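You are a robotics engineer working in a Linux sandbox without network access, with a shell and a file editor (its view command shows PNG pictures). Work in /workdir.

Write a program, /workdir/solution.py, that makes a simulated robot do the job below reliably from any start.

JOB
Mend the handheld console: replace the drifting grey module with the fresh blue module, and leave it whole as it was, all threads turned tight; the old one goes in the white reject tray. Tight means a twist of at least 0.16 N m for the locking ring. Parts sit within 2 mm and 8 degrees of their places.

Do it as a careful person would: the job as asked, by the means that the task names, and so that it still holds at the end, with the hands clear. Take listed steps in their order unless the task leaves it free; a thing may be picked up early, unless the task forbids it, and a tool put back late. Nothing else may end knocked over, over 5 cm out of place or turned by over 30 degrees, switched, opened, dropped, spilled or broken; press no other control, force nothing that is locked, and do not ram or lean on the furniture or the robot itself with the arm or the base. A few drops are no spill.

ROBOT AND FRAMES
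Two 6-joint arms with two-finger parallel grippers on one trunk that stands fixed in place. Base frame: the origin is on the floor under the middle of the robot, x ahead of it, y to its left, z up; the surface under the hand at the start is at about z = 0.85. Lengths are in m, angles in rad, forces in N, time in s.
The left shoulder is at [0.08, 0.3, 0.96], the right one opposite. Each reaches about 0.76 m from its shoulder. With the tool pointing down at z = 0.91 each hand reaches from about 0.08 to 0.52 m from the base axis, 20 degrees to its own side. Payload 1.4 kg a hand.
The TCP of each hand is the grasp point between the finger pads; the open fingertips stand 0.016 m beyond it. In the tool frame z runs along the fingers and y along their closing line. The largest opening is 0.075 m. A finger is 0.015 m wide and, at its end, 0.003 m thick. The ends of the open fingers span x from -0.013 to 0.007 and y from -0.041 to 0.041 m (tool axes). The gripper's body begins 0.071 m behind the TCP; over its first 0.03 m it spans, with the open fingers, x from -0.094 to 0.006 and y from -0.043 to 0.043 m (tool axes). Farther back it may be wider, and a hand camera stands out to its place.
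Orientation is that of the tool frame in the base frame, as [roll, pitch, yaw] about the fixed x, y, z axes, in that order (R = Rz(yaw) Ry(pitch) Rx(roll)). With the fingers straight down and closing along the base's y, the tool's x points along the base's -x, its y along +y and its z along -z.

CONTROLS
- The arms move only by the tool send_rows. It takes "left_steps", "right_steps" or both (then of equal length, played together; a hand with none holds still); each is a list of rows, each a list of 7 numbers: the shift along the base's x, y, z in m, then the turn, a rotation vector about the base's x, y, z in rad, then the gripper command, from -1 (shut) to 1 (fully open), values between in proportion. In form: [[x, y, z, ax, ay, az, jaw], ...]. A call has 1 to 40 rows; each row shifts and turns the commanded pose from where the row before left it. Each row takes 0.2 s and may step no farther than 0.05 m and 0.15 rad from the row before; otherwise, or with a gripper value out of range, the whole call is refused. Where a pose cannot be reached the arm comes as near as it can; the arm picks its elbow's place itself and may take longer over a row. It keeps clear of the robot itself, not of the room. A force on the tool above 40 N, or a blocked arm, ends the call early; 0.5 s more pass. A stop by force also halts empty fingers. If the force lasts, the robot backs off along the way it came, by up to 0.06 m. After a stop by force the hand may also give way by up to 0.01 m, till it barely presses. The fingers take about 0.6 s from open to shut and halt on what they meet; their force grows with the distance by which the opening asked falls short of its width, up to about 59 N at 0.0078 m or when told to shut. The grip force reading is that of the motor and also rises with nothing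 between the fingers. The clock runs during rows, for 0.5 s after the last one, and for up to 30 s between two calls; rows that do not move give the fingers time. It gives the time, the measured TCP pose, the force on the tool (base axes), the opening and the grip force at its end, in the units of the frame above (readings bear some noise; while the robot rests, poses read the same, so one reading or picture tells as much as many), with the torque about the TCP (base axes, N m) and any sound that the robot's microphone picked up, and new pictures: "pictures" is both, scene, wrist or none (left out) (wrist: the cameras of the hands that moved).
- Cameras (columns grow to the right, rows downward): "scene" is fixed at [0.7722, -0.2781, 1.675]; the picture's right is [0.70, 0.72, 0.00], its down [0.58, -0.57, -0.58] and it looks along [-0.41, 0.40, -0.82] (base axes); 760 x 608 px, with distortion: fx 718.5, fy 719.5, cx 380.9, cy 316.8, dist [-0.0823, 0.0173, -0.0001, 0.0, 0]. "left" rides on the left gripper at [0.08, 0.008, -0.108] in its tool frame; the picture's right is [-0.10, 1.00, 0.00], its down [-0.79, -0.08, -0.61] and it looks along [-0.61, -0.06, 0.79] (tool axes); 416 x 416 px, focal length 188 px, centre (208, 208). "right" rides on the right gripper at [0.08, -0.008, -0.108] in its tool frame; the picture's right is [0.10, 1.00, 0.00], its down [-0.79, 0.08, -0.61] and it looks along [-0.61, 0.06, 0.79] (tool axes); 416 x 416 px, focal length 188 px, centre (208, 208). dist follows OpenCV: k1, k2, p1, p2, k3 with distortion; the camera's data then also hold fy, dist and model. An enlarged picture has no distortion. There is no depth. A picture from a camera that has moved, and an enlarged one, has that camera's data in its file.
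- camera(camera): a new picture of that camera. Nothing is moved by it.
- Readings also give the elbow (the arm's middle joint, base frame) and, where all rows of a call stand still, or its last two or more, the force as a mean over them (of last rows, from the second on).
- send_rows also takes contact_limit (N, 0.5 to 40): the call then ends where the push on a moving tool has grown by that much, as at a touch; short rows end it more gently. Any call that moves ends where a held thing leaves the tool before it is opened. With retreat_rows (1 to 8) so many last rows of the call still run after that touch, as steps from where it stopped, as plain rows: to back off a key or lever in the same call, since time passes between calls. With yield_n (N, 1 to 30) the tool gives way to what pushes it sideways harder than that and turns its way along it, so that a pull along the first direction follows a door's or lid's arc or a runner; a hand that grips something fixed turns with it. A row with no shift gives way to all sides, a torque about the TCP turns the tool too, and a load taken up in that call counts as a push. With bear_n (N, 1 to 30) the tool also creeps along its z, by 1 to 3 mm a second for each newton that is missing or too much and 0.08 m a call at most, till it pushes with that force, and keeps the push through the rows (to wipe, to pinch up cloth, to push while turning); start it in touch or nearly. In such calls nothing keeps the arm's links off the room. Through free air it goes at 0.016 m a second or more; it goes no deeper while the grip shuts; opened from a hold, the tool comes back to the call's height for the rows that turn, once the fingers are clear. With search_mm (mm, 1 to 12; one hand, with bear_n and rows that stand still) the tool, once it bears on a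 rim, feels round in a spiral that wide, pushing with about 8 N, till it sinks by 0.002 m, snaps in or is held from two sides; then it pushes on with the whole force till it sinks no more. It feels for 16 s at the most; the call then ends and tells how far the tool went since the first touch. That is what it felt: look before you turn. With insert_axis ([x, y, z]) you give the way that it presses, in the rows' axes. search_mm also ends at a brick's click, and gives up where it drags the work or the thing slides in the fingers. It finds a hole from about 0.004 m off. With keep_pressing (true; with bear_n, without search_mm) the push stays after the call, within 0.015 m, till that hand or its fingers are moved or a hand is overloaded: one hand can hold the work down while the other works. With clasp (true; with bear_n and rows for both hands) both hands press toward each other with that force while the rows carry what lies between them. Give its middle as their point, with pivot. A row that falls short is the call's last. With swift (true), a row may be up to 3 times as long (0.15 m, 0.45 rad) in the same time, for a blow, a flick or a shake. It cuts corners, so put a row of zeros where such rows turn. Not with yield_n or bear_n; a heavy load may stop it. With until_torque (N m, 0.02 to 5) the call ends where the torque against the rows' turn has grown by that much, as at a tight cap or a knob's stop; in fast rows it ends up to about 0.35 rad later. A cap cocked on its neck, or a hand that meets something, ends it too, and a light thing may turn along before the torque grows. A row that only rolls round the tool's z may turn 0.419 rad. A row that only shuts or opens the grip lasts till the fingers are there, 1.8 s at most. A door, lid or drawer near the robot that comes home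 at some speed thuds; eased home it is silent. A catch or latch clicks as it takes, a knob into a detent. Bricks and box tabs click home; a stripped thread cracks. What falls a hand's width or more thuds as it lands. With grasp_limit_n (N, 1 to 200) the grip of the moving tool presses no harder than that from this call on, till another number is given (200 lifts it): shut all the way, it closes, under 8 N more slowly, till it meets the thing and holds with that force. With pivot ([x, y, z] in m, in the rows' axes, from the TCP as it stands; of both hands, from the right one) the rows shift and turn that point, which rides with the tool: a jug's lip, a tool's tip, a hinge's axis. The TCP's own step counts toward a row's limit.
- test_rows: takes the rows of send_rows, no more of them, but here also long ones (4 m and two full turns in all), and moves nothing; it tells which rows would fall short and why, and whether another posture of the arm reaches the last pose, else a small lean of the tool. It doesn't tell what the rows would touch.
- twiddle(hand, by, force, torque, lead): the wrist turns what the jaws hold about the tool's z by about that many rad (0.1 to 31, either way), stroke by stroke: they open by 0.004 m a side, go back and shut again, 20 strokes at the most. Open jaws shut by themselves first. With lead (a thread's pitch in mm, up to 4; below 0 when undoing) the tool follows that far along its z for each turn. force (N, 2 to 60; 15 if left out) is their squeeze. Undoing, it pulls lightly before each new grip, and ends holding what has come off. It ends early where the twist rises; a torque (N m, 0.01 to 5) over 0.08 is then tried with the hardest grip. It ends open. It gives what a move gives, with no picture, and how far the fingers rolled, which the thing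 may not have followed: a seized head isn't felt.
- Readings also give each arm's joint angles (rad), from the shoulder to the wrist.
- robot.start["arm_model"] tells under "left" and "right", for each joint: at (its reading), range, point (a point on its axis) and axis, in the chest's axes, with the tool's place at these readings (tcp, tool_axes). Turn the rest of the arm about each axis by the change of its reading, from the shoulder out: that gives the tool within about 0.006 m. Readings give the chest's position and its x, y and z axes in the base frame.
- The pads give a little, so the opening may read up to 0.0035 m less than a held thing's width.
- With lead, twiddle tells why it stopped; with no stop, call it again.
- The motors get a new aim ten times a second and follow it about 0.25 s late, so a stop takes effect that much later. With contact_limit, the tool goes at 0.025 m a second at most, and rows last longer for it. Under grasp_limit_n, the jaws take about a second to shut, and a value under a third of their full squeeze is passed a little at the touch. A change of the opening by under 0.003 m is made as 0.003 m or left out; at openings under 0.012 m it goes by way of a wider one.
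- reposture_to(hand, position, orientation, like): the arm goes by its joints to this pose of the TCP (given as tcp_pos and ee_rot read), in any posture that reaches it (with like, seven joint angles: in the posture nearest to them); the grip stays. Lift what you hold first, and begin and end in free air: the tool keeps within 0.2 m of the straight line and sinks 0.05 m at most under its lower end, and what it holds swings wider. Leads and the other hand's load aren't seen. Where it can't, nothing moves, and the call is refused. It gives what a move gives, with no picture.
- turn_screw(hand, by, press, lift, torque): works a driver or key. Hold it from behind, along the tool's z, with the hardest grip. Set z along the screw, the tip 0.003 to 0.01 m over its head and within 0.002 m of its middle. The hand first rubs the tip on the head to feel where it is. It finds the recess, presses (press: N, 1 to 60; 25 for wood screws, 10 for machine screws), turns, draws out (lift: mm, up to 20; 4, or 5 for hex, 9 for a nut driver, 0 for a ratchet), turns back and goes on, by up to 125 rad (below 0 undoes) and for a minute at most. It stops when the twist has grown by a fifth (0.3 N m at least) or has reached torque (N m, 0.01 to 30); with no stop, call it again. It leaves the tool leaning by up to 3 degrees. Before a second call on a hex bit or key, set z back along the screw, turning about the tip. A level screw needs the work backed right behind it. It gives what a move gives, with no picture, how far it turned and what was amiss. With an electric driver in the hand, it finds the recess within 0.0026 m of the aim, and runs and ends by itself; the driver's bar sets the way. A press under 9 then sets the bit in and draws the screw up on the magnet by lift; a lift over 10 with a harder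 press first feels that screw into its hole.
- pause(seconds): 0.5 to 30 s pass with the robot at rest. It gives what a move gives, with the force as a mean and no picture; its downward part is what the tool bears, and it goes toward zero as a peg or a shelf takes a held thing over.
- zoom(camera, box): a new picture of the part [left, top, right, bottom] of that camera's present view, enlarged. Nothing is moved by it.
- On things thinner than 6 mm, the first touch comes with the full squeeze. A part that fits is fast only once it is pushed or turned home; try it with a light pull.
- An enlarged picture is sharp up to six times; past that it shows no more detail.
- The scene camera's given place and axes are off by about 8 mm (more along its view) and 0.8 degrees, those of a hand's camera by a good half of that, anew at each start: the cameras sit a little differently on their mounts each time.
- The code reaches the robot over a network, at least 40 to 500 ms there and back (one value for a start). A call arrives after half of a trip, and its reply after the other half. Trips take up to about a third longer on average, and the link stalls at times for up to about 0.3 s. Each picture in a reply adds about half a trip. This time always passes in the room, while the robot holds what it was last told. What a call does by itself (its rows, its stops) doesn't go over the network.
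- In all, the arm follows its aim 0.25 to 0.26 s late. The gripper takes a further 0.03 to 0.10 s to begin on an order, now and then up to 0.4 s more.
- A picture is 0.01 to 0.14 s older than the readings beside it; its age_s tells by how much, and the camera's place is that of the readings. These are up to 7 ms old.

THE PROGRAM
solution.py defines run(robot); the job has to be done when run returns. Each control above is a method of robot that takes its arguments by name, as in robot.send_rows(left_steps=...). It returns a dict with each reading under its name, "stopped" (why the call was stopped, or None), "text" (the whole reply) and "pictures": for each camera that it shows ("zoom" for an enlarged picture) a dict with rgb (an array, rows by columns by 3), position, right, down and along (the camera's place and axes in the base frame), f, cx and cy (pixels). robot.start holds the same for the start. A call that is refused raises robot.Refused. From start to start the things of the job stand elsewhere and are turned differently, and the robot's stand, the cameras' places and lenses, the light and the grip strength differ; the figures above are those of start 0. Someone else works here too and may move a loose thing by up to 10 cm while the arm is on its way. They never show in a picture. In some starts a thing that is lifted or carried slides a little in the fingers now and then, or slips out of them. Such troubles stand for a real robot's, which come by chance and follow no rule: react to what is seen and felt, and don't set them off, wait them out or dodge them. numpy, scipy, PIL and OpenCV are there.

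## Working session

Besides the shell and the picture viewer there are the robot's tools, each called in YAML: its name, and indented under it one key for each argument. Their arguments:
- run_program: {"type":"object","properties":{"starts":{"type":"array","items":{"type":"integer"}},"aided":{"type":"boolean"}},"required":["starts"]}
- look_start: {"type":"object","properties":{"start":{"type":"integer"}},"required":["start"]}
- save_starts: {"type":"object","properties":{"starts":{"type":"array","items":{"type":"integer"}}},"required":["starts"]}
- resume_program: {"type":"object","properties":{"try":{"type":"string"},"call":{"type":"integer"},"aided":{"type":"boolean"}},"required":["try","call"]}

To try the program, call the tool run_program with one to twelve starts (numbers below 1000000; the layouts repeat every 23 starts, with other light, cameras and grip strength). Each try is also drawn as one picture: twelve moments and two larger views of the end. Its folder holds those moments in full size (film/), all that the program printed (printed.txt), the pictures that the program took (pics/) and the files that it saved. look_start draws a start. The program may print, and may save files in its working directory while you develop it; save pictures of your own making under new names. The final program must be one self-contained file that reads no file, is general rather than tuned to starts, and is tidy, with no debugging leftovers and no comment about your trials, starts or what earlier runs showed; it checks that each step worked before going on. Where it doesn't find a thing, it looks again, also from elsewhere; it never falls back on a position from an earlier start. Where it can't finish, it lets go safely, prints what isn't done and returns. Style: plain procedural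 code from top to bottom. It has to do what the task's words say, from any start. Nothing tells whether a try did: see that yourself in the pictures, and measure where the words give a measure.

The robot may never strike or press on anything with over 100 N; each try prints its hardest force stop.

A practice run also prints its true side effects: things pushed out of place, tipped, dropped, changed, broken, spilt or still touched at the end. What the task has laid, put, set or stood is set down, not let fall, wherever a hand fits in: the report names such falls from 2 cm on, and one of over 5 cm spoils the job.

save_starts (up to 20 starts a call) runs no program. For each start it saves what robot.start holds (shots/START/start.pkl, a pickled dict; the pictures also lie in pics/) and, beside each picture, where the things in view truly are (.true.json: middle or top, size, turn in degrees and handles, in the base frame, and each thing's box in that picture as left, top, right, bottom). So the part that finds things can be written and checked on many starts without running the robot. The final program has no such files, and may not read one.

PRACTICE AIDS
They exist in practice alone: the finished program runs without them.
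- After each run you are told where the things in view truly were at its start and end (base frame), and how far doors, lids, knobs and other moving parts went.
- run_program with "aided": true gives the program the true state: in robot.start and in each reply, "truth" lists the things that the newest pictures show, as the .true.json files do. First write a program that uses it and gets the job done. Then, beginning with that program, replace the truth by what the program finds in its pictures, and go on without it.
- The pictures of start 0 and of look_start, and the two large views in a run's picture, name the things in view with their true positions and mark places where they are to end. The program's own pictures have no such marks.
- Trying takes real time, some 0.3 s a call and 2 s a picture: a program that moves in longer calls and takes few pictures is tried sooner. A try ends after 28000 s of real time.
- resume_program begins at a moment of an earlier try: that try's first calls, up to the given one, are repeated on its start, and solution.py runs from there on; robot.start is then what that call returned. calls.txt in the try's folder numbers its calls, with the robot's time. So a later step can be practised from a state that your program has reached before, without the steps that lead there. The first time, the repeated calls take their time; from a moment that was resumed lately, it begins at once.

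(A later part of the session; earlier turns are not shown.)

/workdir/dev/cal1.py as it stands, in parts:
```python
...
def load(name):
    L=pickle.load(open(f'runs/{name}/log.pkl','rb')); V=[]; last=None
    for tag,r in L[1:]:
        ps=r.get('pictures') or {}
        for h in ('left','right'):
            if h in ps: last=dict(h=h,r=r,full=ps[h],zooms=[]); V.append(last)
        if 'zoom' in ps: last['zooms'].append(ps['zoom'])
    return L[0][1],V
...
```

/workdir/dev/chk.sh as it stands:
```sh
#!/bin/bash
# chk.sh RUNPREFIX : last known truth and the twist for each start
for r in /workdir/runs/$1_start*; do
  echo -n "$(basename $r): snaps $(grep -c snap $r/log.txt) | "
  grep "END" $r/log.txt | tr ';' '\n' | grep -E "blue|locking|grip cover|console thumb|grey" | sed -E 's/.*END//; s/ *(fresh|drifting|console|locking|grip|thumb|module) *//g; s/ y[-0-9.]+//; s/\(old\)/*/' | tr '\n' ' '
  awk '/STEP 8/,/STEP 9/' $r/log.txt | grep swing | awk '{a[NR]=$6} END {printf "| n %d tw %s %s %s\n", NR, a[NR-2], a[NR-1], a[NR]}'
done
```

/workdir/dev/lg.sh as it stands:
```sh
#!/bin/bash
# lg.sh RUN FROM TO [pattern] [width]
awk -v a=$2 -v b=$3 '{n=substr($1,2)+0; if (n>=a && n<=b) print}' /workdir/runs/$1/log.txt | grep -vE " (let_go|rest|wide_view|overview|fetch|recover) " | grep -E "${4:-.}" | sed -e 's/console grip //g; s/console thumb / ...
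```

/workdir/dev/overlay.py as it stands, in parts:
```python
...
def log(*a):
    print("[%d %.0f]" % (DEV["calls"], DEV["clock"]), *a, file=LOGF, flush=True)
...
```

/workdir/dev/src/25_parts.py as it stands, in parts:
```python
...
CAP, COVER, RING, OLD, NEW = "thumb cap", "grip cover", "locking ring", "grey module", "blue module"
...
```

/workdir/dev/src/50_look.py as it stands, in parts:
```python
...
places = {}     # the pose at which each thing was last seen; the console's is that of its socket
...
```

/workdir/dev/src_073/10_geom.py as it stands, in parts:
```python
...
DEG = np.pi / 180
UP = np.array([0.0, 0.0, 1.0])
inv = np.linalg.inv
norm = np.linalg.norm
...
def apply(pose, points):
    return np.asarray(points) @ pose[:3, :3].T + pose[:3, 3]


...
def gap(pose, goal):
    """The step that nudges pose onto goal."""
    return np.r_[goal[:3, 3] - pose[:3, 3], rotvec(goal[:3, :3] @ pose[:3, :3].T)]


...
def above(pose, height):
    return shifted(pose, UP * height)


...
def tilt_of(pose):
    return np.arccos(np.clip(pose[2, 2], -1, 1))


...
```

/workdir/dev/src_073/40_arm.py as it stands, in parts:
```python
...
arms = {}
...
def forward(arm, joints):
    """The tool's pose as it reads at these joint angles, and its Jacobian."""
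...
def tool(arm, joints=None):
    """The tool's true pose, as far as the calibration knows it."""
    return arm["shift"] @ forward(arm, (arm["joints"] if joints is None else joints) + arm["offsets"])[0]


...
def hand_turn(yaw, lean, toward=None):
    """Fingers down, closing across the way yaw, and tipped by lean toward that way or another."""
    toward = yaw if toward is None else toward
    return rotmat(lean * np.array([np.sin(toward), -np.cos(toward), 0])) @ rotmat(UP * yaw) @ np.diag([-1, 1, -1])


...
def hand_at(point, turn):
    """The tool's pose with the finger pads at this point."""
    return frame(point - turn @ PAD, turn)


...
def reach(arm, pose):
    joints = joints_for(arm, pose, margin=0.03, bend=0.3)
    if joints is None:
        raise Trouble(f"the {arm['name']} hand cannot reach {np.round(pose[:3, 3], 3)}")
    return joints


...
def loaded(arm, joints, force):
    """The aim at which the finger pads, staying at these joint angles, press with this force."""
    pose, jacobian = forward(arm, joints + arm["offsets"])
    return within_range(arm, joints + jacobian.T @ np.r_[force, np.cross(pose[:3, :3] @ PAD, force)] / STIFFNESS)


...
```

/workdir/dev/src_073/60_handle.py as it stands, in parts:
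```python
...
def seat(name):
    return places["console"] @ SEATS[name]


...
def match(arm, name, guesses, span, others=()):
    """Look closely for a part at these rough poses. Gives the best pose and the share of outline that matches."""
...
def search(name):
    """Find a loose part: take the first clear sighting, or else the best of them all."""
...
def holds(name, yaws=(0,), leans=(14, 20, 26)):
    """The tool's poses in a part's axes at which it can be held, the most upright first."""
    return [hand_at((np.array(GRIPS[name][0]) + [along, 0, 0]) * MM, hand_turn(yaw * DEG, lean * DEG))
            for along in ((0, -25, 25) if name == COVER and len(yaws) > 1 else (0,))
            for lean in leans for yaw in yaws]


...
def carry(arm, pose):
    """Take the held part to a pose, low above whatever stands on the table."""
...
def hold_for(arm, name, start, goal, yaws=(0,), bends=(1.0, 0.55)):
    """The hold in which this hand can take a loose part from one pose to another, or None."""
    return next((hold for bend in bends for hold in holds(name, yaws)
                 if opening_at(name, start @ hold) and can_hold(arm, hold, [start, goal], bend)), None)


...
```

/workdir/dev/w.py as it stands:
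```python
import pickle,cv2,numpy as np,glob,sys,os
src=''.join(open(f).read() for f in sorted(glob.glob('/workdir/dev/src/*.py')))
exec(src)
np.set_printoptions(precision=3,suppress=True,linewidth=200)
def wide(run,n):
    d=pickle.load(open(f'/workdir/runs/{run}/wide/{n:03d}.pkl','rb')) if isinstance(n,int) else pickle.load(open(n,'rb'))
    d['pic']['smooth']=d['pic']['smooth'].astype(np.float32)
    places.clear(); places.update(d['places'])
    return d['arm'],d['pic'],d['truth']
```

```bash
cd /workdir; dev/chk.sh 076; grep -E "calibrate|STEP|stroke_ends|TROUBLE" runs/076_start150/log.txt | cut -c1-330 | head -30; dev/lg.sh 076_start150 330 385 . 200 | grep -v "swing" | head -70
```

```text
076_start147: snaps 3 | blue[429, 61, 875] t0* cover [417, 62, 874] t0* cap [429, 62, 887] t0* ring [429, 62, 872] t0* grey[411, -236, 865] t0* | n 65 tw 0.29 0.40 0.36
076_start150: snaps 1 | blue[509, -57, 875] t0* cover [467, 336, 860] t0* cap [497, 264, 859] t0* ring [510, -56, 872] t0* grey[443, -302, 865] t0* | n 71 tw 0.29 0.28 0.64
076_start20: snaps 3 | blue[429, 111, 875] t0* cover [417, 112, 874] t0* cap [429, 112, 887] t0* ring [429, 112, 872] t0* grey[410, -186, 865] t0* | n 68 tw 0.27 0.32 0.35
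076_start43: snaps 3 | blue[429, 110, 875] t0* cover [417, 111, 874] t0* cap [429, 111, 887] t0* ring [429, 111, 872] t0* grey[411, -186, 865] t0* | n 66 tw 0.30 0.30 0.40
[0 0] ==== STEP 0 find the console | 
[18 40] calibrate left (484.6 60.6 864.0 | 0.0 0.0 -0.0) offs [ 0.    -0.006  0.01  -0.048  0.024 -0.004] mount (6.1 -5.5 -5.5 | 0.3 -0.2 0.1)
[31 71] calibrate right (484.2 -119.0 864.0 | 0.0 0.0 -0.3) offs [ 0.     0.005  0.003  0.011  0.005 -0.048] mount (-1.2 0.1 1.9 | 0.2 0.2 -0.0)
[49 115] calibrate left (487.0 17.0 864.0 | 0.0 0.0 1.3) offs [ 0.    -0.01   0.011 -0.045  0.029 -0.003] mount (6.1 -5.4 -4.1 | 0.3 0.1 0.1)
[62 146] calibrate right (489.3 -162.0 864.0 | 0.0 0.0 1.0) offs [ 0.     0.005  0.004  0.013  0.002 -0.05 ] mount (-1.7 0.4 1.7 | 0.3 0.1 -0.0)
[62 146] ==== STEP 1 take off the thumb cap | fresh blue module [379, 81, 861] y-171.0 t0; console grip cover [471, 18, 874] y-89.0 t0; console thumb cap [483, 18, 887] y-89.0 t0; handheld console [473, -73, 873] y-89.0 t0; new joystick module [746, 34, 863] y-90.0 t0; locking ring [483, 18, 872] y-89.0 t0(old); drifting grey mo
[80 179] ==== STEP 2 take off the grip cover | fresh blue module [379, 81, 861] y-171.0 t0; console grip cover [471, 18, 874] y-89.0 t0; console thumb cap [497, 264, 859] y-76.0 t0; handheld console [473, -73, 873] y-89.0 t0; new joystick module [746, 72, 863] y-90.0 t0(old); locking ring [483, 18, 872] y-89.0 t0(old); drifting 
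[93 204] ==== STEP 3 take off the locking ring | fresh blue module [379, 81, 861] y-171.0 t0; console grip cover [467, 334, 860] y-89.0 t0; console thumb cap [497, 264, 859] y-76.0 t0; handheld console [473, -73, 873] y-89.0 t0; new joystick module [746, 34, 863] y-90.0 t0; locking ring [483, 18, 872] y-89.0 t0(old); drifting gr
[100 217] stroke_ends [-55.  35.]
[149 316] ==== STEP 4 take off the grey module | fresh blue module [379, 81, 861] y-171.0 t0; console grip cover [467, 334, 860] y-89.0 t0; console thumb cap [497, 264, 859] y-76.0 t0; handheld console [473, -73, 873] y-89.0 t0; new joystick module [746, 34, 863] y-90.0 t0; locking ring [399, 264, 858] y53.0 t0; drifting grey mo
[174 370] ==== STEP 5 put the grey module in the reject tray | fresh blue module [379, 81, 861] y-171.0 t0; console grip cover [467, 334, 860] y-89.0 t0; console thumb cap [497, 264, 859] y-76.0 t0; handheld console [473, -73, 873] y-89.0 t0; new joystick module [746, 72, 863] y-90.0 t0; locking ring [399, 264, 858] y53.0 t0(old
[207 424] ==== STEP 6 put on the blue module | fresh blue module [379, 81, 861] y-171.0 t0; console grip cover [467, 334, 860] y-89.0 t0; console thumb cap [497, 264, 859] y-76.0 t0; handheld console [473, -73, 873] y-89.0 t0; new joystick module [746, 72, 863] y-90.0 t0(old); locking ring [399, 264, 858] y53.0 t0(old); drifting
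[232 472] ==== STEP 7 put on the locking ring | fresh blue module [485, 17, 904] y-89.0 t1(old); console grip cover [467, 334, 860] y-89.0 t0(old); console thumb cap [497, 264, 859] y-76.0 t0(old); handheld console [473, -73, 873] y-89.0 t0(old); new joystick module [746, 72, 863] y-90.0 t0(old); locking ring [399, 264, 858] y53
[246 501] ==== STEP 8 tighten the locking ring | fresh blue module [482, 18, 875] y-89.0 t0(old); console grip cover [467, 334, 860] y-89.0 t0(old); console thumb cap [497, 264, 859] y-76.0 t0(old); handheld console [472, -73, 873] y-88.0 t0(old); new joystick module [746, 72, 863] y-90.0 t0(old); locking ring [484, 18, 902] y50
[250 508] stroke_ends [-55.  35.]
[348 641] ==== STEP 9 put on the grip cover | fresh blue module [480, 18, 875] y-88.0 t0(old); console grip cover [467, 334, 860] y-89.0 t0(old); console thumb cap [497, 264, 859] y-76.0 t0(old); handheld console [471, -72, 873] y-88.0 t0(old); new joystick module [746, 72, 863] y-90.0 t0(old); locking ring [480, 19, 874] y51.0 
[363 675] !! TROUBLE in push_home : stopped in row 9 (left hand): the arm was blocked (hand on something outside); the commanded pose is now the measured one | fresh blue module [480, 19, 875] y-88.0 t0(old); console grip cover [469, 19, 904] y-88.0 t0(old); console thumb cap [497, 264, 859] y-76.0 t0(old); handheld console [471
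[382 712] !! TROUBLE in look_at_console : the console was not where it had been | fresh blue module [479, 19, 875] y-87.0 t0; console grip cover [353, 323, 955] y-91.0 t7; console thumb cap [497, 264, 859] y-76.0 t0; handheld console [472, -71, 873] y-87.0 t0; new joystick module [746, 72, 863] y-90.0 t0(old); locking ring [479,
[393 740] !! TROUBLE in look_at_console : the console was not where it had been | fresh blue module [496, -17, 875] y-93.0 t0; console grip cover [358, 317, 953] y-91.0 t6; console thumb cap [497, 264, 859] y-76.0 t0; handheld console [479, -106, 873] y-93.0 t0; new joystick module [746, 72, 863] y-90.0 t0(old); locking ring [49
[404 768] !! TROUBLE in look_at_console : the console was not where it had been | fresh blue module [509, -57, 875] y-99.0 t0; console grip cover [359, 317, 952] y-91.0 t6; console thumb cap [497, 264, 859] y-76.0 t0; handheld console [484, -144, 873] y-99.0 t0; new joystick module [746, 72, 863] y-90.0 t0(old); locking ring [51
[417 792] !! TROUBLE in move_over : no way was found to move the grip cover | fresh blue module [509, -57, 875] y-99.0 t0; console grip cover [467, 336, 860] y-89.0 t0; console thumb cap [497, 264, 859] y-76.0 t0; handheld console [484, -144, 873] y-99.0 t0; new joystick module [746, 72, 863] y-90.0 t0; locking ring [510, -56, 8
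[427 809] !! TROUBLE in move_over : no way was found to move the grip cover | fresh blue module [509, -57, 875] y-99.0 t0; console grip cover [467, 336, 860] y-89.0 t0; console thumb cap [497, 264, 859] y-76.0 t0; handheld console [484, -144, 873] y-99.0 t0; new joystick module [746, 72, 863] y-90.0 t0; locking ring [510, -56, 8
[437 826] !! TROUBLE in move_over : no way was found to move the grip cover | fresh blue module [509, -57, 875] y-99.0 t0; console grip cover [467, 336, 860] y-89.0 t0; console thumb cap [497, 264, 859] y-76.0 t0; handheld console [484, -144, 873] y-99.0 t0; new joystick module [746, 72, 863] y-90.0 t0; locking ring [510, -56, 8
[447 842] !! TROUBLE in move_over : no way was found to move the grip cover | fresh blue module [509, -57, 875] y-99.0 t0; console grip cover [467, 336, 860] y-89.0 t0; console thumb cap [497, 264, 859] y-76.0 t0; handheld console [484, -144, 873] y-99.0 t0; new joystick module [746, 72, 863] y-90.0 t0; locking ring [510, -56, 8
[457 859] !! TROUBLE in move_over : no way was found to move the grip cover | fresh blue module [509, -57, 875] y-99.0 t0; console grip cover [467, 336, 860] y-89.0 t0; console thumb cap [497, 264, 859] y-76.0 t0; handheld console [484, -144, 873] y-99.0 t0; new joystick module [746, 72, 863] y-90.0 t0; locking ring [510, -56, 8
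[467 876] !! TROUBLE in move_over : no way was found to move the grip cover | fresh blue module [509, -57, 875] y-99.0 t0; console grip cover [467, 336, 860] y-89.0 t0; console thumb cap [497, 264, 859] y-76.0 t0; handheld console [484, -144, 873] y-99.0 t0; new joystick module [746, 72, 863] y-90.0 t0; locking ring [510, -56, 8
[342 634] move l pads [481.8 19.1 880.7] w 64.1 F -0.1 err (-1.4 0.7 1.5 | -0.1 0.2 -0.0)
[343 636] new_grip l pads [482.7 18.7 880.3] w 43.0 F 1.3
[348 641] ==== STEP 9 put on the grip cover | blue module [480, 18, 875] y-88.0 t0(old); cover [467, 334, 860] y-89.0 t0(old); cap [497, 264, 859] y-76.0 t0(old); console [471, -72, 873] y-88.0 t0(old
[349 646] travel l pads [466.2 336.8 898. ] w 74.9 F -0.7 err (-1.0 1.2 -3.3 | 0.0 0.5 -0.1)
[350 646] rec#58 gripcover q=1.00 (479.4 335.5 847.4 | 0.7 0.3 1.2) d(0.1 -0.5 0.1 | 0.7 0.4 -0.1)
[350 646] note_place grip cover (479.4 335.5 847.4 | 0.7 0.3 1.2) | cover [467, 334, 860] y-89.0 t0
[350 646] locate grip cover True (479.4 335.5 847.4 | 0.0 0.0 1.2) | cover [467, 334, 860] y-89.0 t0
[352 650] move l pads [466.5 334.5 860.8] w 74.9 F -0.8 err (-0.9 -0.7 -0.5 | -0.0 0.1 -0.0)
[353 652] take_hold l pads [466.8 335. 860.8] w 53.0 F 0.8
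[354 653] move l pads [466.2 335.2 875.3] w 53.0 F -1.4 err (-0.6 0.2 -0.5 | -0.0 -0.1 0.1)
[355 653] fit#59 gripcover q=0.97 (478.5 335.6 862.2 | 0.7 0.4 1.3) d(0.3 0.2 0.9 | 0.7 0.4 -0.1)
[355 653] see_in_hand True l pads [466.2 335.2 875.3] w 53.0 F -1.4 part (478.5 335.6 862.2 | 0.7 0.4 1.3) hold (-12.4 -0.0 13.0 | -0.8 -26.4 0.5) | cover [466, 334, 875] y-89.0 t0
[356 658] carry l pads [471.9 18.9 907.1] w 53.0 F 1.5 part (484.2 19.5 894.1 | 0.2 0.2 2.4) err (1.0 1.0 -2.2 | 0.2 0.2 0.1)
[356 658] hold_console r pads [474.5 -99.7 869.4] w 0.0 F 16.2
[357 658] fit#60 gripcover q=0.97 (484.4 19.5 894.1 | 0.4 0.1 2.4) d(0.2 0.1 -0.0 | 0.2 -0.1 0.0)
[357 658] see_in_hand True l pads [471.9 18.9 907.1] w 53.0 F 1.5 part (484.4 19.5 894.1 | 0.4 0.1 2.4) hold (-12.5 -0.0 13.0 | -1.1 -26.3 0.6) | cover [469, 19, 904] y-88.0 t0
[358 658] fit#61 shape9 q=0.92 (482.8 19.5 865.3 | 0.1 -0.3 2.4) d(-0.3 1.0 -1.0 | 0.1 -0.3 0.2)
[358 658] look_at_console (482.8 19.5 865.3 | 0.0 0.0 2.4) cover [469, 19, 904] y-88.0 t0; cap [497, 264, 859] y-76.0 t0; console [471, -72, 873] y-88.0 t0
[359 661] move l pads [465.8 21.5 890.4] w 53.0 F -0.6 err (-1.9 -0.1 -1.0 | 0.0 0.1 -0.0)
[360 667] slide_in h -0.4 rel (-0.4 0.0 -0.4 | -0.2 0.3 -0.0)
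[363 675] >> stopped in row 9 (left hand): the arm was blocked (hand on something outside); the commanded pose is now the measured one stopped in row 9 (left hand): the arm was blocked (hand on someth
[363 675] !! TROUBLE in push_home : stopped in row 9 (left hand): the arm was blocked (hand on something outside); the commanded pose is now the measured one | blue module [480, 19, 875] y-88.0 t0(old
[367 683] travel r pads [ 359.2 -323.2 959.1] w 14.9 F -0.3 err (-0.8 -3.1 -0.9 | -1.1 -0.2 0.0)
[368 685] carry l pads [460.8 22.9 894.8] w 53.0 F -0.1 part (472.8 23.7 881.2 | 1.7 2.6 2.2) err (-10.1 4.3 -14.0 | 1.6 2.6 -0.2)
[369 688] travel r pads [476.3 -98.2 916.4] w 0.0 F 0.9 err (0.6 -1.1 -2.9 | -0.7 0.1 -0.1)
[370 688] fit#62 RIGHT_GRIP q=0.99 (492.1 -163.1 864.3 | 0.3 0.2 3.1) d(1.5 -0.7 -1.0 | 0.3 0.2 0.7)
[370 688] look_at_console (482.8 19.5 865.3 | 0.0 0.0 2.4) cover [458, 24, 892] y-88.0 t3; cap [497, 264, 859] y-76.0 t0; console [472, -71, 873] y-87.0 t0
[371 690] move r pads [474.2 -98.5 892.2] w 0.0 F 1.4 err (-1.4 -1.4 -2.0 | -0.8 0.4 0.1)
[373 694] hold_console r pads [472.4 -98.8 869.4] w 0.0 F 17.7
[374 694] fit#63 gripcover q=0.98 (472.6 23.8 881.6 | 1.6 2.6 2.2) d(-0.2 -0.0 0.1 | -0.0 0.0 0.0)
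[374 694] see_in_hand True l pads [460.8 23. 895.1] w 53.0 F -0.5 part (472.6 23.8 881.6 | 1.6 2.6 2.2) hold (-12.4 0.0 12.9 | -1.0 -26.3 0.5) | cover [458, 24, 892] y-88.0 t3
[375 694] fit#64 shape9 q=0.38 (481.7 19.1 865.2 | -0.0 -0.0 2.5) d(-1.2 -0.4 -0.1 | -0.0 -0.0 0.1)
[375 694] rec#65 shape9 q=0.38 (482.0 20.8 865.2 | 0.0 -0.0 4.3) d(-0.9 1.3 -0.1 | 0.0 -0.0 9.8)
[377 700] move r pads [474.4 -97.6 891.2] w 0.0 F 0.5 err (-0.7 -0.6 -2.2 | -0.2 -0.1 0.3)
[378 704] travel r pads [ 359.8 -319. 959.3] w 0.0 F -2.1 err (-0.2 1.0 -0.7 | -0.1 -0.1 0.2)
[379 709] travel l pads [353. 323. 954.5] w 53.0 F 0.1 err (-6.8 2.9 -5.4 | 1.0 1.3 -0.5)
[380 712] travel r pads [ 462.5 -173.9 985.1] w 74.9 F 0.7 err (0.5 -1.9 0.1 | -0.1 0.3 -0.4)
[381 712] wide_view
[382 712] rec#66 RIGHT_GRIP q=1.00 (492.7 -162.7 864.1 | 0.1 -0.2 3.0) d(4.9 9.2 0.1 | 0.1 -0.2 45.6)
[382 712] follow_console [] None
[382 712] !! TROUBLE in look_at_console : the console was not where it had been | blue module [479, 19, 875] y-87.0 t0; cover [353, 323, 955] y-91.0 t7; cap [497, 264, 859] y-76.0 t0; console [472, -7
[384 717] travel r pads [ 358.9 -319.9 961. ] w 74.9 F -2.2 err (-1.1 0.0 1.0 | 0.1 -0.2 0.2)
```

```bash
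cd /workdir; awk '$1>=356 && $1<=392' runs/076_start150/forces.txt | cut -c1-190; dev/lg.sh 076_start150 363 363 . 420; dev/lg.sh 076_start150 384 405 . 200; grep -h "^\[.*push_home" runs/07[023]_start*/log.txt | awk '{print $4}' | sort | uniq -c
```

```text
356 658.4 l 23 l F[4.4, -4.0, 1.5] T[0.01, 0.0, 0.01] w53.0 g58 r F[-0.7, 0.0, 16.2] T[0.08, 0.08, -0.01] w0.0 g44
359 660.9 l 6 l F[-0.6, -0.2, -0.6] T[0.07, 0.01, -0.01] w53.0 g58 r F[0.2, 0.2, 16.9] T[0.11, 0.05, -0.03] w0.0 g44
360 667.1 l 28 l F[-1.8, 0.9, -0.8] T[-0.01, -0.08, 0.04] w53.0 g57 r F[-0.4, -0.4, 16.0] T[0.09, 0.02, 0.02] w0.0 g45
361 669.5 l 9 l F[-1.0, -0.3, 22.2] T[-0.29, -0.48, 0.0] w53.0 g58 r F[0.2, 0.2, 16.8] T[0.11, 0.12, 0.02] w0.0 g45
362 672.0 l 9 l F[-1.4, 0.8, 25.5] T[-0.31, -0.62, 0.02] w53.0 g58 r F[-1.3, -0.8, 15.6] T[0.1, 0.14, -0.04] w0.0 g44
363 674.8 l 9 l F[1.1, -1.6, 3.0] T[0.03, -0.07, -0.04] w53.0 g57 r F[-0.3, 0.8, 0.5] T[0.08, -0.05, -0.01] w0.0 g44
364 675.9 l 2 l F[-0.8, 1.1, 1.8] T[-0.05, -0.13, 0.01] w53.0 g57 r F[-0.3, 0.0, 1.2] T[0.1, 0.02, -0.04] w0.0 g45
365 677.1 r 2 l F[-0.5, 0.1, 1.8] T[-0.04, -0.05, -0.01] w53.0 g58 r F[0.0, 0.4, 0.4] T[0.02, 0.0, -0.02] w14.9 g0
366 678.9 r 6 l F[-1.8, 1.0, 2.2] T[0.02, -0.1, -0.01] w53.0 g58 r F[1.1, 0.1, 0.2] T[0.01, 0.05, 0.01] w14.9 g0
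367 683.0 r 17 l F[0.9, -0.1, 1.6] T[0.02, -0.08, -0.03] w53.0 g58 r F[-1.2, -0.6, -0.3] T[0.0, 0.03, -0.03] w14.9 g0
368 684.6 l 5 l F[-0.1, 0.4, -0.1] T[-0.03, -0.02, -0.04] w53.0 g58 r F[-0.5, 0.4, 0.5] T[0.01, 0.05, 0.01] w14.9 g0
369 688.1 r 14 l F[-0.3, 0.7, -0.6] T[-0.01, -0.02, -0.02] w53.0 g58 r F[-0.9, -0.2, 0.9] T[-0.07, -0.02, -0.07] w0.0 g44
371 689.9 r 4 l F[0.7, 0.6, -0.7] T[-0.01, -0.01, -0.02] w53.0 g58 r F[2.6, 0.6, 1.4] T[-0.04, 0.0, -0.02] w0.0 g44
372 691.9 r 7 l F[0.0, 0.2, -1.0] T[-0.02, -0.02, -0.01] w53.0 g58 r F[2.8, 1.2, 1.7] T[-0.07, 0.02, -0.03] w0.0 g45
373 694.1 r 8 l F[1.5, 0.5, -0.5] T[-0.04, -0.03, 0.01] w53.0 g58 r F[1.5, -0.6, 17.7] T[-0.01, 0.1, 0.02] w0.0 g44
376 697.9 r 8 l F[0.0, 1.0, -0.2] T[0.01, -0.05, 0.01] w53.0 g59 r F[-3.0, -0.7, 0.9] T[-0.09, -0.05, -0.01] w0.0 g45
377 699.7 r 6 l F[0.7, -0.4, -0.9] T[0.01, -0.05, 0.01] w53.0 g58 r F[2.2, 0.1, 0.5] T[-0.03, 0.0, 0.03] w0.0 g44
378 704.0 r 18 l F[0.5, -0.2, -0.4] T[0.01, -0.04, 0.01] w53.0 g58 r F[-4.6, -0.2, -2.1] T[0.0, -0.02, 0.05] w0.0 g44
379 708.6 l 20 l F[1.1, 0.7, 0.1] T[-0.02, 0.01, -0.01] w53.0 g58 r F[-1.4, -0.4, -0.9] T[-0.01, 0.02, -0.01] w0.0 g45
380 711.5 r 11 l F[0.2, -0.9, 0.3] T[-0.03, -0.01, 0.02] w53.0 g58 r F[1.2, 0.7, 0.7] T[-0.06, 0.0, 0.0] w74.9 g0
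383 714.1 r 2 l F[0.1, -0.4, -0.1] T[-0.01, -0.02, 0.01] w53.0 g58 r F[-0.4, 0.4, -0.2] T[-0.02, 0.02, -0.03] w74.9 g0
384 717.1 r 11 l F[0.4, 0.2, 0.0] T[-0.05, -0.01, -0.03] w53.0 g58 r F[-4.3, 1.2, -2.2] T[0.0, -0.03, -0.03] w74.9 g0
385 718.1 l 2 l F[0.9, -0.2, 1.0] T[0.0, 0.0, 0.0] w53.0 g58 r F[-2.9, 0.6, -1.2] T[-0.05, 0.02, -0.01] w74.9 g0
386 723.4 l 23 l F[-3.2, 3.9, -3.0] T[0.06, -0.04, 0.06] w52.8 g56 r F[-2.5, 0.8, -1.3] T[-0.05, -0.01, 0.01] w74.9 g0
387 727.4 r 17 l F[-3.8, 3.7, -2.5] T[0.02, 0.01, 0.03] w52.8 g56 r F[1.6, 0.8, 0.5] T[-0.05, -0.05, -0.06] w0.0 g44
389 732.7 r 17 l F[-2.7, 2.9, -1.3] T[0.11, -0.01, 0.02] w52.8 g56 r F[-1.9, 0.0, -0.7] T[0.05, 0.04, -0.01] w0.0 g45
390 737.3 l 20 l F[-1.2, -0.4, -0.8] T[0.0, -0.02, 0.02] w52.8 g56 r F[-1.8, 1.4, -0.5] T[-0.01, 0.02, 0.0] w0.0 g45
391 740.2 r 11 l F[-0.7, -1.0, -0.6] T[-0.02, 0.02, 0.03] w52.8 g56 r F[3.7, 0.9, 1.2] T[0.04, 0.04, -0.02] w74.9 g0
[363 675] >> stopped in row 9 (left hand): the arm was blocked (hand on something outside); the commanded pose is now the measured one stopped in row 9 (left hand): the arm was blocked (hand on something outside); the commanded pose is now the measured one
[363 675] !! TROUBLE in push_home : stopped in row 9 (left hand): the arm was blocked (hand on something outside); the commanded pose is now the measured one | blue module [480, 19, 875] y-88.0 t0(old); cover [469, 19, 904] y-88.0 t0(old); cap [497, 264, 859] y-76.0 t0(old); console [471, -72, 873] y-88.0 t0(old); locking ring [480, 20, 872] y-40.0 t0(old); grey module [460, -238, 865] y-90.0 t0(old); used thumb cap 
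[384 717] travel r pads [ 358.9 -319.9 961. ] w 74.9 F -2.2 err (-1.1 0.0 1.0 | 0.1 -0.2 0.2)
[386 723] carry l pads [465.6 29.2 900.3] w 52.8 F -3.0 part (477.5 30.5 887.0 | 2.4 1.7 3.6) err (-5.7 11.5 -7.0 | 2.3 1.9 0.6)
[387 727] travel r pads [478.4 -97.8 917.1] w 0.0 F 0.5 err (1.1 -0.3 -0.9 | -0.2 0.1 -0.2)
[388 727] fit#67 RIGHT_GRIP q=0.04 (491.6 -162.3 864.0 | -0.0 -0.0 3.0) d(-1.1 0.4 -0.0 | -0.0 -0.0 0.0)
[388 727] rec#68 RIGHT_GRIP q=0.39 (491.6 -199.5 863.7 | -0.2 -0.2 1.0) d(-1.1 -36.8 -0.3 | -0.2 -0.2 6.1)
[389 733] travel r pads [ 357.7 -318.2 961. ] w 0.0 F -0.7 err (-2.3 1.8 1.0 | 0.1 -0.2 0.3)
[390 737] travel l pads [358.8 317.9 957.8] w 52.8 F -0.8 err (-1.1 -2.0 -2.1 | -0.3 0.3 -0.3)
[391 740] travel r pads [ 465.9 -171.5 983. ] w 74.9 F 1.2 err (1.7 0.7 -2.0 | 0.1 0.2 -0.2)
[392 740] wide_view
[393 740] rec#69 RIGHT_GRIP q=0.99 (491.1 -198.2 863.9 | 0.1 -0.3 -2.6) d(4.7 7.9 -0.1 | -0.0 -0.3 39.5)
[393 740] follow_console [] None
[393 740] !! TROUBLE in look_at_console : the console was not where it had been | blue module [496, -17, 875] y-93.0 t0; cover [358, 317, 953] y-91.0 t6; cap [497, 264, 859] y-76.0 t0; console [479, -
[396 746] travel r pads [ 360.6 -319.5 962.7] w 74.9 F 2.1 err (0.5 0.5 2.7 | -0.0 -0.2 0.3)
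[397 752] carry l pads [487.7 -13.9 905. ] w 52.8 F 1.0 part (500.0 -14.3 892.0 | 0.2 0.2 -2.2) err (0.8 2.1 -2.0 | 0.2 0.2 0.3)
[398 756] travel r pads [ 481.1 -134.2 917.1] w 0.0 F -0.6 err (-0.9 -2.5 -0.9 | -0.1 0.3 -0.1)
[399 756] fit#70 RIGHT_GRIP q=0.05 (490.6 -198.3 864.1 | -0.0 -0.0 -2.7) d(-0.5 -0.1 0.1 | -0.0 -0.0 -0.1)
[399 756] rec#71 RIGHT_GRIP q=0.11 (485.2 -218.0 864.2 | -0.1 0.0 1.6) d(-5.9 -19.8 0.2 | -0.1 0.1 12.2)
[400 760] travel r pads [ 360.5 -318.7 961.5] w 0.0 F 1.5 err (0.5 1.3 1.5 | 0.0 -0.1 0.3)
[401 765] travel l pads [359.5 317.2 960. ] w 52.8 F -1.2 err (-0.5 -2.7 -0.0 | -0.5 0.0 -0.4)
[402 768] travel r pads [ 462.5 -207. 983.8] w 74.6 F 0.3 err (0.5 -1.6 -1.2 | -0.1 0.2 -0.1)
[403 768] wide_view
[404 768] rec#72 RIGHT_GRIP q=1.00 (486.4 -236.8 863.9 | -0.1 -0.3 -8.7) d(5.4 7.2 -0.1 | -0.2 -0.2 38.9)
[404 768] follow_console [] None
[404 768] !! TROUBLE in look_at_console : the console was not where it had been | blue module [509, -57, 875] y-99.0 t0; cover [359, 317, 952] y-91.0 t6; cap [497, 264, 859] y-76.0 t0; console [484, -
      6 False
    108 True
```

```bash
cd /workdir; python3 - <<'E'
import glob,re,collections
# for each push_home in logged runs: lean of hold, number of pushes, forces read
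for f in sorted(glob.glob('/workdir/runs/07[0236]_start*/log.txt')):
    F={}
    for l in open(f.replace('log.txt','forces.txt')):
        m=re.match(r'(\d+) .*?l F\[(.*?)\]',l); F[int(m.group(1))]=float(m.group(2).split(',')[2])
    out=[];lean=None;c0=None;step=None
    for l in open(f):
        m=re.match(r'\[(\d+) ',l)
        if not m: continue
        c=int(m.group(1))
        if 'STEP' in l: step=int(re.search(r'STEP (\d+)',l).group(1))
        if 'see_in_hand' in l and 'hold (' in l: lean=re.search(r'hold \(.*?\| (\S+) (\S+)',l).group(2)
        if '] slide_in' in l: c0=c
        if ('] push_home' in l or 'TROUBLE in push_home' in l) and step in (6,9): out.append('s%d lean %s %s'%(step,lean,[F.get(k) for k in range(c0+1,c+(1 if 'TROUBLE' in l else 0))]))
    print(f.split('/')[3],' | '.join(out))
E
```

```text
070_start110 s6 lean -13.8 [22.9] | s9 lean -14.2 [21.5]
070_start111 s6 lean -13.0 [22.1] | s9 lean -14.3 [20.0]
070_start115 s6 lean -13.1 [21.6] | s9 lean -13.9 [22.5, 27.1, 29.9, 0.2] | s9 lean -14.0 [19.6]
070_start116 s6 lean -13.6 [22.8] | s9 lean -14.1 [22.1]
070_start117 s6 lean -20.2 [23.2] | s9 lean -14.2 [24.2, 27.6, 31.9, 1.1] | s9 lean -14.2 [22.3]
070_start118 s6 lean -25.5 [22.4] | s9 lean -14.1 [21.3]
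070_start119 s6 lean -19.9 [21.6] | s9 lean -14.3 [20.2]
070_start120 s6 lean -13.7 [21.7] | s9 lean -14.0 [21.0]
070_start121 s6 lean -13.2 [21.7] | s9 lean -15.8 [20.8]
070_start122 s6 lean -13.4 [22.3] | s9 lean -13.9 [21.5]
070_start123 s6 lean -13.2 [22.4] | s9 lean -14.0 [21.3]
070_start124 s6 lean -13.1 [23.4] | s9 lean -14.3 [21.5]
072_start125 s6 lean -9.7 [21.6] | s9 lean -13.4 [20.0]
072_start127 s6 lean -25.8 [25.2] | s9 lean -20.3 [22.0]
072_start128 s6 lean -13.2 [23.4] | s9 lean -19.6 [23.3, 25.3, 28.6, 0.4] | s9 lean -19.6 [21.4]
072_start129 s6 lean -20.2 [22.3] | s9 lean -14.0 [22.2]
072_start130 s6 lean -13.9 [22.4] | s9 lean -14.3 [20.4]
072_start131 s6 lean -13.4 [24.0] | s9 lean -13.9 [21.9]
072_start132 s6 lean -19.8 [24.0] | s9 lean -13.8 [21.8]
072_start133 s6 lean -13.2 [22.3] | s9 lean -13.7 [21.1]
072_start134 s6 lean -12.9 [23.3] | s9 lean -13.9 [21.4]
072_start138 s6 lean -13.3 [23.2] | s9 lean -14.2 [20.3]
072_start139 s6 lean -13.6 [21.5] | s9 lean -14.3 [21.0]
072_start140 s6 lean -20.0 [21.9] | s9 lean -14.0 [22.5]
073_start117 s6 lean -20.2 [23.2] | s9 lean -14.4 [20.7]
073_start118 s6 lean -25.6 [22.6] | s9 lean -14.1 [20.5]
073_start119 s6 lean -19.8 [21.5] | s9 lean -13.8 [21.8]
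073_start123 s6 lean -13.1 [22.6] | s9 lean -13.4 [21.2, 26.2, 27.8, 0.1] | s9 lean -13.4 [20.9, 26.1, 27.1, -1.5] | s9 lean -13.5 [19.7]
073_start124 s6 lean -13.6 [22.0] | s9 lean -14.4 [21.0]
073_start125 s6 lean -13.0 [21.9] | s9 lean -13.8 [20.6]
073_start128 s6 lean -13.7 [21.4] | s9 lean -13.9 [21.8]
073_start133 s6 lean -13.1 [22.9] | s9 lean -13.8 [20.9]
073_start141 s6 lean -25.8 [23.2] | s9 lean -14.2 [22.2]
073_start142 s6 lean -25.6 [23.3] | s9 lean -14.1 [19.9]
073_start143 s6 lean -13.7 [22.6] | s9 lean -14.0 [22.3]
073_start144 s6 lean -13.2 [22.5] | s9 lean -15.1 [22.3, 26.2, 28.6, -1.3] | s9 lean -15.6 [21.3]
076_start147 s6 lean -13.9 [21.3] | s9 lean -14.6 [22.5]
076_start150 s6 lean -20.2 [22.7] | s9 lean -26.3 [22.2, 25.5, 3.0]
076_start20 s6 lean -26.1 [22.8] | s9 lean -14.5 [23.3]
076_start43 s6 lean -25.0 [22.5] | s9 lean -13.9 [22.1]
```

```bash
cd /workdir; cat > /tmp/clr.py <<'E'
exec(open('/workdir/dev/w.py').read())
import re
got={}
def play(arm,path,opening=None,**k): got['path']=path; arm['aim']=arm['joints']=path[-1]
FRICTION=FRICTION*0
def test(run,fromrest):
    d=pickle.load(open(f'/workdir/runs/{run}/cp_9.pkl','rb')); arms.update(d['arms']); L=arms['left']
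    for k,v in d['world'].items(): globals()[k].clear(); globals()[k].update(v)
    hold=hold_for(L,COVER,places[COVER],seat(COVER))
    if hold is None: return None
    L['holds'],L['load']=COVER,inv(hold)
    p=hand_at(np.array([.36,.32,.96]),hand_turn(0,20*DEG)) if fromrest else above(places[COVER]@hold,.015)
    L['joints']=L['aim']=reach(L,p)
    carry(L,above(seat(COVER),.03))
    tip=apply(seat(COVER),[0,0,.0217]); worst=9; tl=0
    for a,b in zip(got['path'],got['path'][1:]):
      for j in np.linspace(a,b,5):
        T=tool(L,j)@L['load']; loc=apply(inv(T),tip); tl=max(tl,tilt_of(T))
        if -.064<loc[0]<.04 and abs(loc[1])<.029: worst=min(worst,-loc[2])
    return round(worst*1e3,1),round(tl/DEG,1),len(got['path'])
for r in ['076_start150','072_start127','072_start128','076_start20','073_start125','073_start124','073_start119','073_start117']:
    print(r,test(r,0),test(r,1))
E
python3 /tmp/clr.py; ls runs/076_start150/film; sed -n '380,400p' runs/076_start150/calls.txt
```

```text
076_start150 (np.float64(5.3), np.float64(4.0), 23) (np.float64(5.1), np.float64(8.6), 24)
072_start127 (np.float64(5.8), np.float64(3.5), 23) (np.float64(5.0), np.float64(4.4), 22)
072_start128 (np.float64(5.6), np.float64(3.3), 23) (np.float64(6.1), np.float64(6.0), 20)
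076_start20 (np.float64(5.7), np.float64(3.2), 23) (np.float64(6.4), np.float64(6.0), 20)
073_start125 (np.float64(5.9), np.float64(3.3), 24) (np.float64(6.2), np.float64(6.0), 19)
073_start124 (np.float64(6.1), np.float64(3.2), 24) (np.float64(6.3), np.float64(6.0), 22)
073_start119 (np.float64(6.1), np.float64(3.6), 24) (np.float64(6.3), np.float64(6.0), 18)
073_start117 (np.float64(5.8), np.float64(3.4), 23) (np.float64(6.0), np.float64(6.0), 22)
00_0s.png
01_40s.png
02_71s.png
03_107s.png
04_159s.png
05_224s.png
06_281s.png
07_393s.png
08_525s.png
09_683s.png
10_765s.png
11_883s.png
380 711.5 s send_rows
381 711.6 s camera
382 711.8 s zoom
383 714.1 s send_rows
384 717.1 s send_rows
385 718.1 s send_rows
386 723.4 s send_rows
387 727.4 s send_rows
388 727.5 s zoom
389 732.7 s send_rows
390 737.3 s send_rows
391 740.2 s send_rows
392 740.3 s camera
393 740.5 s zoom
394 742.5 s send_rows
395 743.5 s send_rows
396 746.4 s send_rows
397 751.8 s send_rows
398 755.7 s send_rows
399 755.8 s zoom
400 760.4 s send_rows
```

```bash
cd /workdir; cat > /tmp/give.py <<'E'
exec(open('/workdir/dev/w.py').read())
for run,name,lean in [('076_start150',COVER,26),('072_start128',COVER,20),('070_start117',COVER,14),('073_start123',COVER,14),('072_start127',NEW,26),('076_start20',NEW,26),('073_start142',NEW,26),('072_start127',COVER,20)]:
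    d=pickle.load(open(f'/workdir/runs/{run}/cp_9.pkl','rb')); arms.update(d['arms']); L=arms['left']
    for k,v in d['world'].items(): globals()[k].clear(); globals()[k].update(v)
    j=reach(L,seat(name)@holds(name,leans=(lean,))[0])
    g=[gap(forward(L,j)[0],forward(L,loaded(L,j,-f*UP))[0]) for f in (25,30,34)]
    print(run,name,lean,[(round(norm(x[3:]),3),round(norm(x[:3]),3)) for x in g], (loaded(L,j,-34*UP)-j).round(2))
E
python3 /tmp/give.py | sed 's/np.float64//g'; grep -l "blocked" runs/0[4-7]*/log.txt | tr '\n' ' '
```

```text
076_start150 grip cover 26 [((0.394), (0.121)), ((0.473), (0.143)), ((0.536), (0.16))] [ 0.    0.2   0.13  0.2  -0.08  0.  ]
072_start128 grip cover 20 [((0.33), (0.098)), ((0.396), (0.117)), ((0.448), (0.131))] [ 0.    0.18  0.12  0.15 -0.02 -0.  ]
070_start117 grip cover 14 [((0.266), (0.088)), ((0.319), (0.105)), ((0.362), (0.118))] [ 0.    0.19  0.11  0.06 -0.    0.  ]
073_start123 grip cover 14 [((0.233), (0.072)), ((0.28), (0.086)), ((0.317), (0.097))] [ 0.    0.14  0.11  0.06 -0.    0.  ]
072_start127 blue module 26 [((0.401), (0.12)), ((0.481), (0.142)), ((0.545), (0.159))] [ 0.    0.2   0.13  0.21 -0.07 -0.  ]
076_start20 blue module 26 [((0.386), (0.108)), ((0.464), (0.128)), ((0.525), (0.143))] [ 0.    0.18  0.13  0.22 -0.06  0.  ]
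073_start142 blue module 26 [((0.397), (0.116)), ((0.476), (0.138)), ((0.54), (0.154))] [ 0.    0.17  0.13  0.24 -0.03 -0.  ]
072_start127 grip cover 20 [((0.334), (0.104)), ((0.401), (0.123)), ((0.455), (0.138))] [ 0.    0.19  0.12  0.14 -0.04 -0.  ]
runs/042_start2/log.txt runs/042_start4/log.txt runs/044_start11/log.txt runs/045_start11/log.txt runs/048_start34/log.txt runs/057_start42/log.txt runs/059_start57/log.txt runs/066_start80/log.txt runs/067_start103/log.txt runs/067_start126/log.txt runs/067_start92/log.txt runs/076_start150/log.txt 
```

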